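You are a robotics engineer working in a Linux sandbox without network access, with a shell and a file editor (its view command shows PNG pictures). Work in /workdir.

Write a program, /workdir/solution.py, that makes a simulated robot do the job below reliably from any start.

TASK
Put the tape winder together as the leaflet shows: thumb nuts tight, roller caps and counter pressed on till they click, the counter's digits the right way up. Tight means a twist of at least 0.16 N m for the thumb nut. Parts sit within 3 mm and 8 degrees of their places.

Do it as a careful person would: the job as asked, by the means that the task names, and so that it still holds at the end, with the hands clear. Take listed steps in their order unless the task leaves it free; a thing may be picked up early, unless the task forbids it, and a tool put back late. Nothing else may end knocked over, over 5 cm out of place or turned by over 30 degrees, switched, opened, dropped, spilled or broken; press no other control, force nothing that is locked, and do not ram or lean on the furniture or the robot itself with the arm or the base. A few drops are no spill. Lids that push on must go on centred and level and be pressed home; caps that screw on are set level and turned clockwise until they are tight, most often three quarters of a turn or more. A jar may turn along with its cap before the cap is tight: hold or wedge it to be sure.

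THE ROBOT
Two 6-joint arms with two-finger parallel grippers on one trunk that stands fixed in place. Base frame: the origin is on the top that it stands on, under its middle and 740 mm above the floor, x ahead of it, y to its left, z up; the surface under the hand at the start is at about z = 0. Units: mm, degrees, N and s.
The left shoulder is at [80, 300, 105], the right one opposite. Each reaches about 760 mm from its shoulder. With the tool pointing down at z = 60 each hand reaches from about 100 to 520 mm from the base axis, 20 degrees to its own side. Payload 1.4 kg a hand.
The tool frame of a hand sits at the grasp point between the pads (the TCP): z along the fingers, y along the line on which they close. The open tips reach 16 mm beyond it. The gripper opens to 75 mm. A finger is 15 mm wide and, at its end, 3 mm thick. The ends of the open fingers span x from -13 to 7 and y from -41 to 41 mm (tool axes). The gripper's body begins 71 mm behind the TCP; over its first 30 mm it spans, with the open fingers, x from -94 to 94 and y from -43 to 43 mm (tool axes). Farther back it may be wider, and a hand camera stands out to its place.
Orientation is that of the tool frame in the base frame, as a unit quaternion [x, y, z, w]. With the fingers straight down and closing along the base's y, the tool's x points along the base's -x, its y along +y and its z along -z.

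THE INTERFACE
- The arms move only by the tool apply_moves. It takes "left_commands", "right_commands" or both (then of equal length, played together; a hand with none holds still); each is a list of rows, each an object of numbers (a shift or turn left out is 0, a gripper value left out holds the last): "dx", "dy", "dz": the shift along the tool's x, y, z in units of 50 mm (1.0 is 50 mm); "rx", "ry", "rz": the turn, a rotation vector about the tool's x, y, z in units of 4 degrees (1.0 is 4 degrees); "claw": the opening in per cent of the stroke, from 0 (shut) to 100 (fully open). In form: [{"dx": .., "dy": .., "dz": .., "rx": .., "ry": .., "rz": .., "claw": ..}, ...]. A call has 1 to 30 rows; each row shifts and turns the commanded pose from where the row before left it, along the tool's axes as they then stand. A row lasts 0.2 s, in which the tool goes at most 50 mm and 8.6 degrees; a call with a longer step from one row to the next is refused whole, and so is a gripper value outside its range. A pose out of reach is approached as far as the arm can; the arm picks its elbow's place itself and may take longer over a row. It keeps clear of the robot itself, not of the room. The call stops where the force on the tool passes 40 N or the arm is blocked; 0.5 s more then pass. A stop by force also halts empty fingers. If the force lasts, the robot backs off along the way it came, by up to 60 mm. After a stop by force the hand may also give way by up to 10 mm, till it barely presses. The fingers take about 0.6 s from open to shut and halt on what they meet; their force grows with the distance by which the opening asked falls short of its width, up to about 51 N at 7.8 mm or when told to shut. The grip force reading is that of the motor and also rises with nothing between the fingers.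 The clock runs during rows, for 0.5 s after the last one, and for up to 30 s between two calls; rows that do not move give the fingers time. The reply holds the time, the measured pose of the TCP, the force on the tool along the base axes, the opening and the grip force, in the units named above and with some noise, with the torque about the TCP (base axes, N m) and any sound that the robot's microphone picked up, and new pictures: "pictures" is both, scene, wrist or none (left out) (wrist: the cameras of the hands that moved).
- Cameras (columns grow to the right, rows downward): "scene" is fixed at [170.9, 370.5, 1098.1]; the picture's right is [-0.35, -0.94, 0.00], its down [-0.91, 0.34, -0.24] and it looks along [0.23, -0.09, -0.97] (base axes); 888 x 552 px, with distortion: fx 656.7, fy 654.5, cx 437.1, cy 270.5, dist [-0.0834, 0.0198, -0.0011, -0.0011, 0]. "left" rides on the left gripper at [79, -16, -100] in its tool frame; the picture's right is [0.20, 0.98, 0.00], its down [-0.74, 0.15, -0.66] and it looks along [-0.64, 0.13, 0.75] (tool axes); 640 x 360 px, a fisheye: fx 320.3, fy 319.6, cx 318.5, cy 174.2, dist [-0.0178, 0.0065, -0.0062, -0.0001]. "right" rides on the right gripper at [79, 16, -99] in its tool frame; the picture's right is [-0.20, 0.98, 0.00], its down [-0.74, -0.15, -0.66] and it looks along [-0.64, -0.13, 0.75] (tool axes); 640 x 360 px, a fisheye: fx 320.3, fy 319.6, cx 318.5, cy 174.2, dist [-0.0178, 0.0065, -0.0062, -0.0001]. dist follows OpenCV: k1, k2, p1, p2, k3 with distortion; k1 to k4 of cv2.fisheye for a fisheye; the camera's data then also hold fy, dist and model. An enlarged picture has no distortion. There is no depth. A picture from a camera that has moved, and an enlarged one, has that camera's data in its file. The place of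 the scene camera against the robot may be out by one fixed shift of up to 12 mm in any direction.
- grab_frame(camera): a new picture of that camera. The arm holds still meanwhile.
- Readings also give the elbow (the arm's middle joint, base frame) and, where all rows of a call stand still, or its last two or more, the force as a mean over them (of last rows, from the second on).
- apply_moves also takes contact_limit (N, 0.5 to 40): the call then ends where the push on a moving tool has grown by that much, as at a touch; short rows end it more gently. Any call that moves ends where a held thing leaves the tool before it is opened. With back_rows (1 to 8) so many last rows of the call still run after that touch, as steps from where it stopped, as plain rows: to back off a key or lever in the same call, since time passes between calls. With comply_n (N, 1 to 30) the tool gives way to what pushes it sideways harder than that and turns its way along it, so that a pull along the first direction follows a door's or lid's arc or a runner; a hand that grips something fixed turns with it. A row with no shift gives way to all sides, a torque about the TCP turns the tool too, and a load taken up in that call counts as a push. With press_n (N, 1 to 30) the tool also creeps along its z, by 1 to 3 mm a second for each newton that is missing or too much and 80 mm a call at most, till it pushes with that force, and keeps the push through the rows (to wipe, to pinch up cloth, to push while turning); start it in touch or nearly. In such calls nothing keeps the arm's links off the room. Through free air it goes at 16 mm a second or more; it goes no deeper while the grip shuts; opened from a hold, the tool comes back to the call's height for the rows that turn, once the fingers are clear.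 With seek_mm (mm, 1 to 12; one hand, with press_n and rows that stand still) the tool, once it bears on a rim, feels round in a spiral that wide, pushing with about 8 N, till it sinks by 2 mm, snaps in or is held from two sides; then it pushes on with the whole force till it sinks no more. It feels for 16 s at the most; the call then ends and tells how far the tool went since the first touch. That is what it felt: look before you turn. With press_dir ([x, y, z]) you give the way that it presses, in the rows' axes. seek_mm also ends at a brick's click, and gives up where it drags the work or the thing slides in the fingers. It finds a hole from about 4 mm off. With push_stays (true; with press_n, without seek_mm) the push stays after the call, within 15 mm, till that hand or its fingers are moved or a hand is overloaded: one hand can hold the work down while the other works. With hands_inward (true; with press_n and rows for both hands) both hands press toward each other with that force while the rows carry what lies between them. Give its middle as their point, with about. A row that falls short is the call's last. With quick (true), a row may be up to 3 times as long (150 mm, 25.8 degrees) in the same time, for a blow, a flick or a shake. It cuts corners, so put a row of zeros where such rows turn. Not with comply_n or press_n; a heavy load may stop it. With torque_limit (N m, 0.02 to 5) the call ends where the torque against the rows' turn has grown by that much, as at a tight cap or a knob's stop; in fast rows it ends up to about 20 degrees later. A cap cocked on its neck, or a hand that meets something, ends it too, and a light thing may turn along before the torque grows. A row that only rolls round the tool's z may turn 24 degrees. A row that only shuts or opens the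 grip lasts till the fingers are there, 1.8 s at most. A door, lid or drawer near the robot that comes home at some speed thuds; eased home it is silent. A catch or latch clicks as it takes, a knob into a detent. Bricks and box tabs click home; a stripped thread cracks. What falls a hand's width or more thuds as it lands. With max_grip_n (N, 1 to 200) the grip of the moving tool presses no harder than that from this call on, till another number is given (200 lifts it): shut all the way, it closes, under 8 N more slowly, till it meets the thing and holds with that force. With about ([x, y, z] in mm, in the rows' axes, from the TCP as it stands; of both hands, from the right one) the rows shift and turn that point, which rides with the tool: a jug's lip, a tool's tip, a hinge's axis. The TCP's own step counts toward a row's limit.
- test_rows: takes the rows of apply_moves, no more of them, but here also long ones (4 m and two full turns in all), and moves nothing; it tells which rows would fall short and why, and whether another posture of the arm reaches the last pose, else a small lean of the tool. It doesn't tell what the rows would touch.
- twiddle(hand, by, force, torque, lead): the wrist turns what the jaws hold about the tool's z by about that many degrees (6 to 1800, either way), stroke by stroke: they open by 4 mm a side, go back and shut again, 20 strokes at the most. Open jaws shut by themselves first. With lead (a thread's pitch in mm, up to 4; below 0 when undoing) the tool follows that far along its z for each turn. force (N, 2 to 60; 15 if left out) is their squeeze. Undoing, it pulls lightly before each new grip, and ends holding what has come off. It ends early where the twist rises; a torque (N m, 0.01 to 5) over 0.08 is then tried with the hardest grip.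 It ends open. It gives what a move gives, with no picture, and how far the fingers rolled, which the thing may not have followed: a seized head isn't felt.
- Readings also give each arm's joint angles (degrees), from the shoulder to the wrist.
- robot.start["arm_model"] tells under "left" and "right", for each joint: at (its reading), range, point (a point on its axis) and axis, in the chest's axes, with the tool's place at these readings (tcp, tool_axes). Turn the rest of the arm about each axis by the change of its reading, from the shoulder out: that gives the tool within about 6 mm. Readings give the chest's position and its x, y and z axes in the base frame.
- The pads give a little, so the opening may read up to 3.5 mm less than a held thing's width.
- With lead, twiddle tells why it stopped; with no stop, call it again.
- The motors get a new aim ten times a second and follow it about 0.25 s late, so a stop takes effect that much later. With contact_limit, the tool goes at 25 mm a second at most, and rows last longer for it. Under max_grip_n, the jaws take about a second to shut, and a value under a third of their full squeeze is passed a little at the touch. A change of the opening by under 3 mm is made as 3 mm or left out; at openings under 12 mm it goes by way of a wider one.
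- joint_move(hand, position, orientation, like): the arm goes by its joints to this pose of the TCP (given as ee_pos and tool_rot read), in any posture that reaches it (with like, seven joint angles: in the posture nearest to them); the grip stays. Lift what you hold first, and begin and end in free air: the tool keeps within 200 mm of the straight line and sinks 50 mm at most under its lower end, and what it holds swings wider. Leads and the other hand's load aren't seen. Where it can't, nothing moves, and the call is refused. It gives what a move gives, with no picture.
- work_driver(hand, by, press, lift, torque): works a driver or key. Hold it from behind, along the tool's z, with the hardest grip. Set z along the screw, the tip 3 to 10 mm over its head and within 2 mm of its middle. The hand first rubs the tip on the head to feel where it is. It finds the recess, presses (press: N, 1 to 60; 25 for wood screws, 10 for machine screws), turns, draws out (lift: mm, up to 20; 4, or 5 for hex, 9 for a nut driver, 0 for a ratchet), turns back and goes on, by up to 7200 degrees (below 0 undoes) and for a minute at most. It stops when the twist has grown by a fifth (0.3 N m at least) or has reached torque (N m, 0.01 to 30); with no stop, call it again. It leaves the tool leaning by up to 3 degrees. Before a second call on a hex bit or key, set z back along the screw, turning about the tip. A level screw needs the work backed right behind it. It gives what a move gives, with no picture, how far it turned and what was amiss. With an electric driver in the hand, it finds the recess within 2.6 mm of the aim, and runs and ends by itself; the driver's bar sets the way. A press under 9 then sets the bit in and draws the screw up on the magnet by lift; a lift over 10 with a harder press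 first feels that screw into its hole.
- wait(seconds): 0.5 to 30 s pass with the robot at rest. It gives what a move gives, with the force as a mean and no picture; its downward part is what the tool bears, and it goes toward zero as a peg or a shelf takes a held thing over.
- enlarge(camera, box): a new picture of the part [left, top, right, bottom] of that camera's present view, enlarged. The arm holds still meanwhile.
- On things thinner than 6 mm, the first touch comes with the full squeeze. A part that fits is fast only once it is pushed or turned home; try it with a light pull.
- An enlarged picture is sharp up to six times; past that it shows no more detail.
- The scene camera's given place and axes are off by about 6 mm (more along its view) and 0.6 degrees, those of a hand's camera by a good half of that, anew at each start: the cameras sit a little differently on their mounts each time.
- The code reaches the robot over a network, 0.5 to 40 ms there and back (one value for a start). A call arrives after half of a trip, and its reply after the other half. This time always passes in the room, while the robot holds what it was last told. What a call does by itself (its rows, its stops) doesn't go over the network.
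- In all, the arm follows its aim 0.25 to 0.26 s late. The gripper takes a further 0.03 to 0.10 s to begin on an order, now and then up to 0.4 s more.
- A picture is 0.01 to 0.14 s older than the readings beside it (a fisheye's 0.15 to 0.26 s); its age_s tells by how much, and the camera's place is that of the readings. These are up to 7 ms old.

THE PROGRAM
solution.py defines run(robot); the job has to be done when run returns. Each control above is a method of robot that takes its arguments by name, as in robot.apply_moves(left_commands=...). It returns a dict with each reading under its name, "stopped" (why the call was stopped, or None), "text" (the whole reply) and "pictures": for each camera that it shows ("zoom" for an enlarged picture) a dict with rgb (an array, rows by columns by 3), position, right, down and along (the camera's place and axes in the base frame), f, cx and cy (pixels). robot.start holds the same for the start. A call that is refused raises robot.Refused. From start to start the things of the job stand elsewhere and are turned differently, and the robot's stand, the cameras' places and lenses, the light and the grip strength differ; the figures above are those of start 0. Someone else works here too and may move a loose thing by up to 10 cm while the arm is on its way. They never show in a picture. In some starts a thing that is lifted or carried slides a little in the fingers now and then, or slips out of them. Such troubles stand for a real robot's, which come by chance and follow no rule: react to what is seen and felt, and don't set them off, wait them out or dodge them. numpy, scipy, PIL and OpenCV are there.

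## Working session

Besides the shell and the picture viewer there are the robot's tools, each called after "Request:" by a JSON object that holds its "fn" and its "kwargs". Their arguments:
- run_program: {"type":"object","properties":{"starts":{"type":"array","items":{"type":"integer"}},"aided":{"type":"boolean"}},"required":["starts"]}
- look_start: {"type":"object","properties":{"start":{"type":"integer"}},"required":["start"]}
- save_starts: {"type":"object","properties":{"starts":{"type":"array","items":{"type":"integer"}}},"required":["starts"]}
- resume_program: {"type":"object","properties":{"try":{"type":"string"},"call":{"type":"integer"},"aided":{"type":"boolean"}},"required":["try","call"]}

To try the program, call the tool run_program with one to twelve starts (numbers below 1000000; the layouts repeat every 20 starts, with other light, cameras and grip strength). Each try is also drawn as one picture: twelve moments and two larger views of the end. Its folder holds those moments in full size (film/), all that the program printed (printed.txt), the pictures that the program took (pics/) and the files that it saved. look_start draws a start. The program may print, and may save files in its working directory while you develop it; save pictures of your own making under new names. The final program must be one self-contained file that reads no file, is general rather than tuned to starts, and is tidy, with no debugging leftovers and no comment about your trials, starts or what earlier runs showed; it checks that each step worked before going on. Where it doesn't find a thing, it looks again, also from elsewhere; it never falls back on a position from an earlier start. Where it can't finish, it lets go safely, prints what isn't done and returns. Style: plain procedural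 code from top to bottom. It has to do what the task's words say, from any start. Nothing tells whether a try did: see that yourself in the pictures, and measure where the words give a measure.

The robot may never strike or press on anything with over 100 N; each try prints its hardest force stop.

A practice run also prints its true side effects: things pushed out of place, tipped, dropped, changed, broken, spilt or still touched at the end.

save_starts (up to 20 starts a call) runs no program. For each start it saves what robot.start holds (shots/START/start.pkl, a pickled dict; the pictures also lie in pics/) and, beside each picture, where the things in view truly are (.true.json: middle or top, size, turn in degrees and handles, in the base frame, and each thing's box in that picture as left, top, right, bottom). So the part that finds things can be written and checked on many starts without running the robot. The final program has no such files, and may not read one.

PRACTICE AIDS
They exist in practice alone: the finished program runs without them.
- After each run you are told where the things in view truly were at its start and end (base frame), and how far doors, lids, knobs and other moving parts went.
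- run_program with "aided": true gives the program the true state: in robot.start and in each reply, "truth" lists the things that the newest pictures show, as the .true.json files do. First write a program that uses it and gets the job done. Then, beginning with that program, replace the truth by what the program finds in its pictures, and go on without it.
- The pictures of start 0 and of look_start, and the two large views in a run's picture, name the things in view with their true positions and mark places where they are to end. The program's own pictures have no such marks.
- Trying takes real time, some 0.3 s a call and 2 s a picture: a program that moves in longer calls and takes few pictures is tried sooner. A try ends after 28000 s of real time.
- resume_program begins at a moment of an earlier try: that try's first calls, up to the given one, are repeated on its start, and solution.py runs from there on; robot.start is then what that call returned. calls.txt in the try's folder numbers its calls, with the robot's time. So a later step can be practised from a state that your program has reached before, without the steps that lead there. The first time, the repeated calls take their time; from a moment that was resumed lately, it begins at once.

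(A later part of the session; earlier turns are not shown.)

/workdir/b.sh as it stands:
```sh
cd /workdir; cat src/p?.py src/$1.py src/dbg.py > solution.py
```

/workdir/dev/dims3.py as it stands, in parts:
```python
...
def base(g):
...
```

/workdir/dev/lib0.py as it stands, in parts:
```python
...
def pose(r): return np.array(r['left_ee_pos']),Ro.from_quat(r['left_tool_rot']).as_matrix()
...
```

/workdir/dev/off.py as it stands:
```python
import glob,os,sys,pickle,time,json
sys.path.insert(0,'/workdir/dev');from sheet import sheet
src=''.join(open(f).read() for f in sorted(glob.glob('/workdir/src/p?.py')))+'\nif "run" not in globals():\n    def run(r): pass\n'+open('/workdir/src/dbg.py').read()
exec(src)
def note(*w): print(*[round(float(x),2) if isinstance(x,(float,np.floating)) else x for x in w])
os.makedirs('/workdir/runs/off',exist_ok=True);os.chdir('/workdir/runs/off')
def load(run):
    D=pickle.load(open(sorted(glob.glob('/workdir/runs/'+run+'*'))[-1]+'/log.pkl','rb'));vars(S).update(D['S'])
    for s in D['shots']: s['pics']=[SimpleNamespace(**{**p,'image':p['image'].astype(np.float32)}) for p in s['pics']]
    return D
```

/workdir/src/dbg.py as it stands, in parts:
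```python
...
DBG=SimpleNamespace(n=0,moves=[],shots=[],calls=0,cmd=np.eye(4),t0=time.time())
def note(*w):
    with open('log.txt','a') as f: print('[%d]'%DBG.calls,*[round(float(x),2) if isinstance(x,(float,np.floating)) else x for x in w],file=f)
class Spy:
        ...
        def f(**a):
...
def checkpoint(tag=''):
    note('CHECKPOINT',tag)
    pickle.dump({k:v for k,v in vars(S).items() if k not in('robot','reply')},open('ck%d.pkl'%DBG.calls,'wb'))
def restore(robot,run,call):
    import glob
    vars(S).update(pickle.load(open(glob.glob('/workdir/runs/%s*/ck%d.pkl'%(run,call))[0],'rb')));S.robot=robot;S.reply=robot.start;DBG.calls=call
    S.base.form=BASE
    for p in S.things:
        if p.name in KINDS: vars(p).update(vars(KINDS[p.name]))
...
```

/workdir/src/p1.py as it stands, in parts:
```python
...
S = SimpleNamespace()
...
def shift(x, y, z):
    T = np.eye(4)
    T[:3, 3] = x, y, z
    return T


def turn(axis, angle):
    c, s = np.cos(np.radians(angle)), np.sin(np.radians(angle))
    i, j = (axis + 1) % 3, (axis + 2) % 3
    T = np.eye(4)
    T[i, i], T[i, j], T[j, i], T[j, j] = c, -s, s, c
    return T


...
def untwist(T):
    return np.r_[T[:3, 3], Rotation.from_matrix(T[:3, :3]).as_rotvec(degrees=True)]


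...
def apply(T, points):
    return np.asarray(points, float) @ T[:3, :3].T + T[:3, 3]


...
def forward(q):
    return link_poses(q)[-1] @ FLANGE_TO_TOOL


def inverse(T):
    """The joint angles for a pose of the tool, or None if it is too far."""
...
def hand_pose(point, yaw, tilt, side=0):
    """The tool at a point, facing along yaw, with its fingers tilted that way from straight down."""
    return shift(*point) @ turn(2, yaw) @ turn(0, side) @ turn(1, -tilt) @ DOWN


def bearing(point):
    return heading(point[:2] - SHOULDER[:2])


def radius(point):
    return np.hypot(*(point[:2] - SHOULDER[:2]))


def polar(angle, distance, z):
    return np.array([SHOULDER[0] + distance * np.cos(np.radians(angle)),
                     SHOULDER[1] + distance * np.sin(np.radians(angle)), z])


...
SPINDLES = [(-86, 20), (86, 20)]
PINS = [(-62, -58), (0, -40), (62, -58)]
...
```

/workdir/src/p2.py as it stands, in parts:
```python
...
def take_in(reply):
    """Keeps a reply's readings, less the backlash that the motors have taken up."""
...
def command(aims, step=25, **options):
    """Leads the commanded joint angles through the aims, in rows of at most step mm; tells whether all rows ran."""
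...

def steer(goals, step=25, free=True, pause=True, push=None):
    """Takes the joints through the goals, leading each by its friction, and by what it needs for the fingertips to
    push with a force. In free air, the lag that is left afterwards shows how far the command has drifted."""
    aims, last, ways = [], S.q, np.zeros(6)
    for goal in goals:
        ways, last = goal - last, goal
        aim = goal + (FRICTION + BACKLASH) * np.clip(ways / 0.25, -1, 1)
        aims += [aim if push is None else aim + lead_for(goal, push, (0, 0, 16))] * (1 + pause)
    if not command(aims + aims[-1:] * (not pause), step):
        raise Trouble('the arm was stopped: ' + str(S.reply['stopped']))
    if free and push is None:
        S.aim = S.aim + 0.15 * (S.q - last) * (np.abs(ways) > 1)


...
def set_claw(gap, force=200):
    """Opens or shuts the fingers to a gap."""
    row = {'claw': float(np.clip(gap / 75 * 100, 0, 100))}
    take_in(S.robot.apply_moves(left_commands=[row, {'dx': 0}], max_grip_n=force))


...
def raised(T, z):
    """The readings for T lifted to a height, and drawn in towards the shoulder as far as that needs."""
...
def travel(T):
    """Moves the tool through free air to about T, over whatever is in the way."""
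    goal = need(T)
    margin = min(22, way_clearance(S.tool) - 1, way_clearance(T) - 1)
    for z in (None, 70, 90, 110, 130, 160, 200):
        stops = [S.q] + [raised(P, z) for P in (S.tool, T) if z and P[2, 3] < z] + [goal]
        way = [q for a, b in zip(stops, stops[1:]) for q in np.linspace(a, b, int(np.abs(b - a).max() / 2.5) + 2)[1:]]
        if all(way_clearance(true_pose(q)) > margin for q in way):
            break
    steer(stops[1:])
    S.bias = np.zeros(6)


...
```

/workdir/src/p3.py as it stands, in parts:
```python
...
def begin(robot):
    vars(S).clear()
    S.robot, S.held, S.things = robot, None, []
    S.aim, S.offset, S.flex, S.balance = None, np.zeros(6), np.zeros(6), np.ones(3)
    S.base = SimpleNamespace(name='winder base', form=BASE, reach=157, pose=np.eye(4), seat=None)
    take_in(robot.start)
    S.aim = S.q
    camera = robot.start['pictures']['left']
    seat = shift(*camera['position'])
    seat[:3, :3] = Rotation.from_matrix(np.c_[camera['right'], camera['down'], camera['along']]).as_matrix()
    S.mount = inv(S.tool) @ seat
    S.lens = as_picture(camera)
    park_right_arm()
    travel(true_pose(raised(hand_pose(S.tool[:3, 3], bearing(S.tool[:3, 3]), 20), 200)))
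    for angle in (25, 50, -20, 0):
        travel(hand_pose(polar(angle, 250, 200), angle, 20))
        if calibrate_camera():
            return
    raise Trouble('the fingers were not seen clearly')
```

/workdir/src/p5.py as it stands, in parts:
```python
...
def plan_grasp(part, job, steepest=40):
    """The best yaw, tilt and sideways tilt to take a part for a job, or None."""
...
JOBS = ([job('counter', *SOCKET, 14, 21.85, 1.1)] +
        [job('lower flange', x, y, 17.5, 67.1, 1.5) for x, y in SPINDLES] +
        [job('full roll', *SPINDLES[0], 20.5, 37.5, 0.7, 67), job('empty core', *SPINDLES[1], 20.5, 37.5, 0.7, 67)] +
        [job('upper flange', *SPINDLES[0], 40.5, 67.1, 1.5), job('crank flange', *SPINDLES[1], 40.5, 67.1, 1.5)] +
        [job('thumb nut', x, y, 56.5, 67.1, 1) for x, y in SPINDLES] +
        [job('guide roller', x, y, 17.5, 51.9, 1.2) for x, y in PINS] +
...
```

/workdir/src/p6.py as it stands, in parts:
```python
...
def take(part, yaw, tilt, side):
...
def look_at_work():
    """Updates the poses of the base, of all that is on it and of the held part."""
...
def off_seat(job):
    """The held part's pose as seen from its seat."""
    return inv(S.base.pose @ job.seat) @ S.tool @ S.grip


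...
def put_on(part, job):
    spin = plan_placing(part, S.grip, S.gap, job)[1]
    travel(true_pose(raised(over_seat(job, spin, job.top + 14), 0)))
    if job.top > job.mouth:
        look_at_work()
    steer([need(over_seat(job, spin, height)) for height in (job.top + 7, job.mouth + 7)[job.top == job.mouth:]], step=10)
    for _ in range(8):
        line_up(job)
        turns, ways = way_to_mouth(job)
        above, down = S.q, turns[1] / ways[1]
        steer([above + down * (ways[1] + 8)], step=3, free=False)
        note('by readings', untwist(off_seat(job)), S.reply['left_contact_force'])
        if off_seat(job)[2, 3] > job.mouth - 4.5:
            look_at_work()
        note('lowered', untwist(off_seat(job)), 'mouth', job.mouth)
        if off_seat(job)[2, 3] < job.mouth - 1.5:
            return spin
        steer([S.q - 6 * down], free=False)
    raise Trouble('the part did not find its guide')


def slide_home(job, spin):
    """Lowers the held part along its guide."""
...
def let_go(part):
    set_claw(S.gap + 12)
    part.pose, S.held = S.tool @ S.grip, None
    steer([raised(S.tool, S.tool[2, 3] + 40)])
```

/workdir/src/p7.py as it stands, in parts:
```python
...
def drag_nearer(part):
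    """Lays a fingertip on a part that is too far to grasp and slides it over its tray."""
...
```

```bash
cd /workdir && cat > src/t8.py <<'E'
def anchor(aim):
    T=forward(aim)
    r=S.robot.joint_move(hand='left',position=T[:3,3].tolist(),orientation=Rotation.from_matrix(T[:3,:3]).as_quat().tolist(),like=np.insert(aim,2,0).tolist())
    S.aim=aim;take_in(r)
def raw():
    r=S.reply;q=np.delete(r['left_joint angles'],2);f=forward(q);f[:3,3]=r['left_ee_pos'];return inverse(f)
def probe():
    q=S.aim.copy();L=[]
    for s in (1,-1):
        command([q-s*3]+[q-s*d for d in np.linspace(2,0,8)]+[q],12);L.append(S.aim-raw())
    note('belief-real',(L[0]+L[1])/2,'friction',(L[0]-L[1])/2)
def run(robot):
    restore(robot,'020_start4',134);DBG.draw=False
    pt=apply(S.base.pose,(0,0,130))
    travel(hand_pose(pt,bearing(pt),20))
    probe();probe()
    q=S.aim.copy()
    for k in range(3):
        t=S.reply['t'];anchor(q+(k>0)*3);note('anchored',S.reply['t']-t,S.aim-raw(),S.reply['text'][-300:])
        probe()
    for k in range(3):
        for j in range(3):
            command([q+(30,10,-20,10,10,30),q-(30,10,20,10,10,30),q])
        probe()
    anchor(q);probe()
    t=S.reply['t'];anchor(q+(30,10,-20,10,10,30));note('anchored',S.reply['t']-t,S.aim-raw());probe()
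E
sh b.sh t8
```

```text
(no output)
```

Request:
{"fn": "resume_program", "kwargs": {"try": "020_start4", "call": 134}}

```text
start 4: the program ran to its end; ended at 440 s after 44 calls; force stops 0; side effects: none; picture: runs/021_start4/film.png
truly, at the start (base frame, mm): winder base middle [423.0, 244.0, 34.0], turned -140.0 degrees; lower flange middle [742.0, 410.0, 14.0], turned -135.0 degrees; lower flange middle [658.0, 325.0, 14.0], turned -135.0 degrees; full roll middle [666.0, 503.0, 14.0], turned -135.0 degrees; upper flange middle [339.0, 7.0, 12.0], turned -135.0 degrees; empty core middle [612.0, 449.0, 14.0], turned -135.0 degrees; crank flange middle [255.0, -78.0, 12.0], turned -135.0 degrees; guide roller middle [296.0, 85.0, 16.0], turned -135.0 degrees; guide roller middle [257.0, 47.0, 16.0], turned -135.0 degrees; guide roller middle [219.0, 8.0, 16.0], turned -135.0 degrees; thumb nut middle [134.0, 11.0, 13.0], turned 135.0 degrees; thumb nut middle [178.0, -33.0, 13.0], turned 135.0 degrees; roller cap middle [252.0, 129.0, 11.0], turned 135.0 degrees; roller cap middle [214.0, 91.0, 11.0], turned 135.0 degrees; roller cap middle [175.0, 52.0, 11.0], turned 135.0 degrees; counter middle [560.0, 397.0, 23.0], turned -135.0 degrees
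truly, at the end (base frame, mm): winder base middle [423.0, 244.0, 34.0], turned -140.0 degrees; lower flange middle [370.0, 173.0, 28.0], turned -162.0 degrees; lower flange middle [501.0, 284.0, 28.0], turned -157.0 degrees; full roll middle [666.0, 503.0, 14.0], turned -135.0 degrees; upper flange middle [339.0, 7.0, 12.0], turned -135.0 degrees; empty core middle [611.0, 449.0, 14.0], turned -135.0 degrees; crank flange middle [255.0, -78.0, 12.0], turned -135.0 degrees; guide roller middle [296.0, 85.0, 16.0], turned -135.0 degrees; guide roller middle [257.0, 47.0, 16.0], turned -135.0 degrees; guide roller middle [219.0, 8.0, 16.0], turned -135.0 degrees; thumb nut middle [134.0, 11.0, 13.0], turned 135.0 degrees; thumb nut middle [178.0, -33.0, 13.0], turned 135.0 degrees; roller cap middle [252.0, 129.0, 11.0], turned 135.0 degrees; roller cap middle [214.0, 91.0, 11.0], turned 135.0 degrees; roller cap middle [175.0, 52.0, 11.0], turned 135.0 degrees; counter middle [442.0, 221.0, 33.0], turned -139.0 degrees
```

```bash
cd /workdir && cat runs/021_start4/log.txt
```

```text
[137] belief-real [-0.14  0.14 -0.09  0.3   0.08 -0.28] friction [0.3  0.72 0.6  0.48 0.55 0.25]
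[139] belief-real [-0.2  -0.11 -0.14  0.01 -0.03 -0.23] friction [0.2  0.9  0.36 0.74 0.43 0.25]
[140] anchored 0.7 [-0.18 -0.76 -0.52 -0.56 -0.48 -0.46] [0.7, 0.3, 0.2]
right_wrist_torque: [0.0, -0.03, -0.01]
right_finger_gap: 75.0
right_finger_force: 0.0
right_joint angles: [-9.0, -15.5, 0.0, 112.7, 83.4, 89.5, -9.0]
right_elbow: [10.1, -292.0, 358.9]
chest position: [0.2, -0.0, 105.1]
chest axes: [[1.0, 0.0, 0.0], [0.0, 1.0, 0.0], [0.0, 0.0, 1.0]]
[142] belief-real [-0.   -0.03 -0.32  0.16 -0.03 -0.09] friction [0.22 0.89 0.4  0.66 0.44 0.32]
[143] anchored 0.8 [0.21 0.85 0.66 0.55 0.52 0.13] [0.1, 0.3, 0.3]
right_wrist_torque: [0.0, -0.01, -0.01]
right_finger_gap: 75.0
right_finger_force: 0.0
right_joint angles: [-9.0, -15.5, 0.0, 112.7, 83.4, 89.5, -9.0]
right_elbow: [10.1, -292.0, 358.9]
chest position: [0.2, -0.0, 105.1]
chest axes: [[1.0, 0.0, 0.0], [0.0, 1.0, 0.0], [0.0, 0.0, 1.0]]
[145] belief-real [-0.05 -0.22 -0.33 -0.   -0.02 -0.08] friction [0.2  0.64 0.53 0.33 0.45 0.25]
[146] anchored 0.8 [-0.25 -0.87 -0.81 -0.36 -0.47 -0.33] .0, -0.1, 0.3]
right_wrist_torque: [-0.03, -0.05, 0.02]
right_finger_gap: 75.0
right_finger_force: 0.1
right_joint angles: [-9.0, -15.5, 0.0, 112.7, 83.4, 89.5, -9.0]
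right_elbow: [10.1, -292.0, 358.9]
chest position: [0.2, -0.0, 105.1]
chest axes: [[1.0, 0.0, 0.0], [0.0, 1.0, 0.0], [0.0, 0.0, 1.0]]
[148] belief-real [ 0.03 -0.07 -0.36  0.09  0.07 -0.1 ] friction [0.16 0.6  0.57 0.53 0.54 0.31]
[156] belief-real [-0.16  0.05 -0.54  0.45 -0.04 -0.14] friction [0.35 0.74 0.48 0.49 0.55 0.35]
[164] belief-real [-0.16  0.36 -0.91  0.65 -0.18 -0.14] friction [0.28 0.79 0.42 0.74 0.59 0.38]
[172] belief-real [-0.26  0.36 -1.26  0.75 -0.02 -0.19] friction [0.2  0.57 0.68 0.25 0.45 0.25]
[175] belief-real [-0.12 -0.09 -0.13  0.18 -0.18 -0.15] friction [0.22 0.78 0.5  0.72 0.49 0.27]
[176] anchored 1.0 [ 0.04  0.37 -0.37  0.25  0.62  0.26]
[178] belief-real [ 0.06 -0.34  0.05 -0.05  0.08  0.07] friction [0.2  0.51 0.66 0.03 0.55 0.4 ]
[178] real s 351.0 sim t 439.6
```

```bash
cd /workdir && cat > dev/r3.py <<'E'
exec(open('/workdir/dev/off.py').read())
D=load('020_start4')
print(S.offset,S.flex)
for r in range(220,520,30):
    out=[]
    for z in (70,78,90):
        for tilt in np.arange(-20,40,1):
            q=inverse(hand_pose(polar(0,r,z),0,tilt))
            if q is not None and q[3]<79 and q[2]>21: out.append((z,tilt));break
    print(r,out)
import json
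for s in range(20):
    t=json.load(open(glob.glob('/workdir/shots/%d/pics/*scene.true.json'%s)[0]))
    t=t if isinstance(t,list) else t.get('things',t)
    b=[x for x in t if 'base' in x['name']][0]
    if s==0: print(b)
    T=shift(*b['middle'][:2],0)@turn(2,b.get('turn',b.get('turned',0)))
    print(s,[round(radius(apply(T,p+(0,)))) for p in SPINDLES+PINS],[round(bearing(apply(T,p+(0,)))) for p in SPINDLES])
E
python3 dev/r3.py; python3 - <<'E'
import pickle
d=pickle.load(open('/workdir/shots/0/start.pkl','rb'))
for j in d['arm_model']['left']['joints'] if 'joints' in d['arm_model']['left'] else d['arm_model']['left'].items(): print(j)
E
```

```text
[-0.   -0.78 -0.07 -0.23  0.36  4.21] [ 0.    0.07  0.04  0.44 -0.33 -0.  ]
220 [(70, np.int64(-20)), (78, np.int64(-17)), (90, np.int64(-14))]
250 [(70, np.int64(-17)), (78, np.int64(-15)), (90, np.int64(-12))]
280 [(70, np.int64(-14)), (78, np.int64(-12)), (90, np.int64(-10))]
310 [(70, np.int64(-11)), (78, np.int64(-9)), (90, np.int64(-7))]
340 [(70, np.int64(-8)), (78, np.int64(-6)), (90, np.int64(-4))]
370 [(70, np.int64(-4)), (78, np.int64(-3)), (90, np.int64(-1))]
400 [(70, np.int64(-1)), (78, np.int64(1)), (90, np.int64(2))]
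430 [(70, np.int64(3)), (78, np.int64(4)), (90, np.int64(6))]
460 [(70, np.int64(8)), (78, np.int64(9)), (90, np.int64(10))]
490 [(70, np.int64(12)), (78, np.int64(13)), (90, np.int64(15))]
{'name': 'winder base', 'centre': [438.0, 298.0, 34.0], 'size': [270.0, 160.0, 67.0], 'yaw': -131.0, 'tilt': 0, 'foot_top_z': [0.0, 67.0], 'box': [326, 205, 510, 345]}
('at', [0.52, 24.95, 0.0, 78.12, 77.27, 89.41, 0.64])
('range', [[-148.0, 173.0], [-88.0, 118.0], [0.0, 0.0], [2.0, 175.0], [-88.0, 88.0], [2.0, 178.0], [-118.0, 118.0]])
('point', [[60.0, 300.0, -40.9], [80.0, 299.8, 0.0], [80.0, 299.8, 0.0], [191.3, 298.8, 239.4], [443.5, 296.5, 242.5], [482.6, 296.2, 168.2], [442.9, 296.2, 133.2]])
('axis', [[0.0, 0.0, -1.0], [0.0091, 1.0, 0.0], [0.0, 0.0, 0.0], [0.0091, 1.0, 0.0], [0.0091, 1.0, 0.0], [0.9999, -0.0091, -0.0058], [0.0059, 0.0102, 0.9999]])
('slides', [False, False, False, False, False, False, False])
('tcp', [398.1, 294.7, 2.4])
('tool_axes', [[-1.0, -0.0022, 0.0059], [-0.0022, 0.9999, -0.0102], [-0.0059, -0.0102, -0.9999]])Traceback (most recent call last):
  File "/workdir/dev/r3.py", line 17, in <module>
    T=shift(*b['middle'][:2],0)@turn(2,b.get('turn',b.get('turned',0)))
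             ~^^^^^^^^^^
KeyError: 'middle'
```

```bash
cd /workdir && sed -i "s/b\['middle'\]\[:2\]/b['centre'][:2]/; s/b.get('turn',b.get('turned',0))/b['yaw']/" dev/r3.py && python3 dev/r3.py | tail -20
```

```text
0 [452, 346, 384, 349, 294] [6, -13]
1 [387, 286, 319, 283, 229] [6, -18]
2 [488, 371, 423, 383, 326] [3, -14]
3 [450, 335, 385, 346, 288] [8, -11]
4 [442, 335, 374, 338, 283] [-2, -22]
5 [461, 351, 393, 357, 301] [5, -14]
6 [427, 320, 359, 323, 268] [3, -18]
7 [396, 286, 330, 291, 235] [4, -19]
8 [465, 338, 404, 360, 299] [4, -13]
9 [466, 345, 402, 361, 302] [5, -13]
10 [434, 339, 363, 332, 281] [-1, -23]
11 [418, 317, 349, 315, 261] [3, -19]
12 [447, 333, 381, 343, 285] [6, -13]
13 [437, 319, 373, 332, 274] [9, -10]
14 [455, 356, 384, 352, 300] [6, -14]
15 [450, 342, 382, 346, 291] [5, -14]
16 [454, 343, 387, 350, 294] [4, -15]
17 [455, 352, 386, 352, 298] [5, -15]
18 [407, 295, 342, 303, 246] [4, -18]
19 [408, 301, 342, 304, 249] [3, -19]
```

```bash
cd /workdir && python3 - <<'E'
import re
p=open('src/p2.py').read()
p=p.replace('''def steer(goals, step=25, free=True, pause=True, push=None):
    """Takes the joints through the goals, leading each by its friction, and by what it needs for the fingertips to
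    push with a force. In free air, the lag that is left afterwards shows how far the command has drifted."""
    aims, last, ways = [], S.q, np.zeros(6)
''','''def steer(goals, step=25, pause=True, push=None):
    """Takes the joints through the goals, leading each by its friction, and by what it needs for the fingertips to
    push with a force."""
    aims, last = [], S.q
''')
p=p.replace('''    if free and push is None:
        S.aim = S.aim + 0.15 * (S.q - last) * (np.abs(ways) > 1)
''','''

def anchor():
    """Rows are relative and their sum drifts, so this gives the commanded pose anew."""
    T = forward(S.aim)
    try:
        take_in(S.robot.joint_move(hand='left', position=T[:3, 3].tolist(), like=np.insert(S.aim, 2, 0).tolist(),
                                   orientation=Rotation.from_matrix(T[:3, :3]).as_quat().tolist()))
    except S.robot.Refused as why:
        note('REFUSED', why)
''')
p=p.replace('''    steer(stops[1:])
    S.bias = np.zeros(6)
''','''    steer(stops[1:])
    anchor()
''')
open('src/p2.py','w').write(p)
p=open('src/p3.py').read()
p=p.replace("S.aim, S.offset, S.flex, S.balance = None, np.zeros(6), np.zeros(6), np.ones(3)","S.aim, S.offset, S.flex, S.bias, S.balance = None, np.zeros(6), np.zeros(6), np.zeros(6), np.ones(3)")
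open('src/p3.py','w').write(p)
p=open('src/p6.py').read()
p=p.replace(', free=False','')
open('src/p6.py','w').write(p)
p=open('src/p5.py').read()
p=p.replace("[job('full roll', *SPINDLES[0], 20.5, 37.5, 0.7, 67), job('empty core', *SPINDLES[1], 20.5, 37.5, 0.7, 67)]","[job('empty core', *SPINDLES[1], 20.5, 37.5, 0.7, 67), job('full roll', *SPINDLES[0], 20.5, 37.5, 0.7, 67)]")
open('src/p5.py','w').write(p)
p=open('src/dbg.py').read()
p=p.replace("S.robot=robot;S.reply=robot.start;DBG.calls=call","S.robot=robot;S.reply=robot.start;DBG.calls=call;DBG.draw=DBG.keep=True")
open('src/dbg.py','w').write(p)
E
cat > src/t6.py <<'E'
def nearest(name):
    return min([p for p in S.things if p.name==name and p.seat is None],key=lambda p:radius(p.pose[:3,3]))
def run(robot):
    restore(robot,'020_start4',134);S.bias*=0
    for job in JOBS[3:7]:
      checkpoint(job.name)
      try:
        part=nearest(job.name)
        for _ in range(3):
            choice=plan_grasp(part,job,34);note('=====',job.name,choice,S.cost)
            if choice: break
            drag_nearer(part)
        take(part,*choice)
        spin=put_on(part,job)
        slide_home(job,spin)
        command([S.q]*2)
        look_at_work();note('   seen',untwist(off_seat(job)))
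        let_go(part);part.seat=job.seat
      except Trouble as e:
        note('TROUBLE',e);command([S.q]);set_claw(60);S.held=None;steer([raised(S.tool,130)]);break
    checkpoint('nuts')
E
sh b.sh t6
```

```text
(no output)
```

Request:
{"fn": "resume_program", "kwargs": {"try": "020_start4", "call": 134}}

```text
start 4: the program ran to its end; ended at 840 s after 298 calls; force stops 0; side effects: none; picture: runs/022_start4/film.png
truly, at the start (base frame, mm): winder base middle [423.0, 244.0, 34.0], turned -140.0 degrees; lower flange middle [742.0, 410.0, 14.0], turned -135.0 degrees; lower flange middle [658.0, 325.0, 14.0], turned -135.0 degrees; full roll middle [666.0, 503.0, 14.0], turned -135.0 degrees; upper flange middle [339.0, 7.0, 12.0], turned -135.0 degrees; empty core middle [612.0, 449.0, 14.0], turned -135.0 degrees; crank flange middle [255.0, -78.0, 12.0], turned -135.0 degrees; guide roller middle [296.0, 85.0, 16.0], turned -135.0 degrees; guide roller middle [257.0, 47.0, 16.0], turned -135.0 degrees; guide roller middle [219.0, 8.0, 16.0], turned -135.0 degrees; thumb nut middle [134.0, 11.0, 13.0], turned 135.0 degrees; thumb nut middle [178.0, -33.0, 13.0], turned 135.0 degrees; roller cap middle [252.0, 129.0, 11.0], turned 135.0 degrees; roller cap middle [214.0, 91.0, 11.0], turned 135.0 degrees; roller cap middle [175.0, 52.0, 11.0], turned 135.0 degrees; counter middle [560.0, 397.0, 23.0], turned -135.0 degrees
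truly, at the end (base frame, mm): winder base middle [423.0, 244.0, 34.0], turned -140.0 degrees; lower flange middle [370.0, 173.0, 28.0], turned -160.0 degrees; lower flange middle [501.0, 284.0, 28.0], turned -166.0 degrees; full roll middle [500.0, 284.0, 31.0], turned -150.0 degrees; upper flange middle [501.0, 285.0, 49.0], turned -88.0 degrees; empty core middle [370.0, 174.0, 31.0], turned 101.0 degrees; crank flange middle [370.0, 172.0, 49.0], turned -91.0 degrees; guide roller middle [296.0, 85.0, 16.0], turned -135.0 degrees; guide roller middle [257.0, 47.0, 16.0], turned -135.0 degrees; guide roller middle [219.0, 8.0, 16.0], turned -135.0 degrees; thumb nut middle [134.0, 11.0, 13.0], turned 135.0 degrees; thumb nut middle [178.0, -33.0, 13.0], turned 135.0 degrees; roller cap middle [252.0, 129.0, 11.0], turned 135.0 degrees; roller cap middle [214.0, 91.0, 11.0], turned 135.0 degrees; roller cap middle [175.0, 52.0, 11.0], turned 135.0 degrees; counter middle [442.0, 221.0, 33.0], turned -139.0 degrees
```

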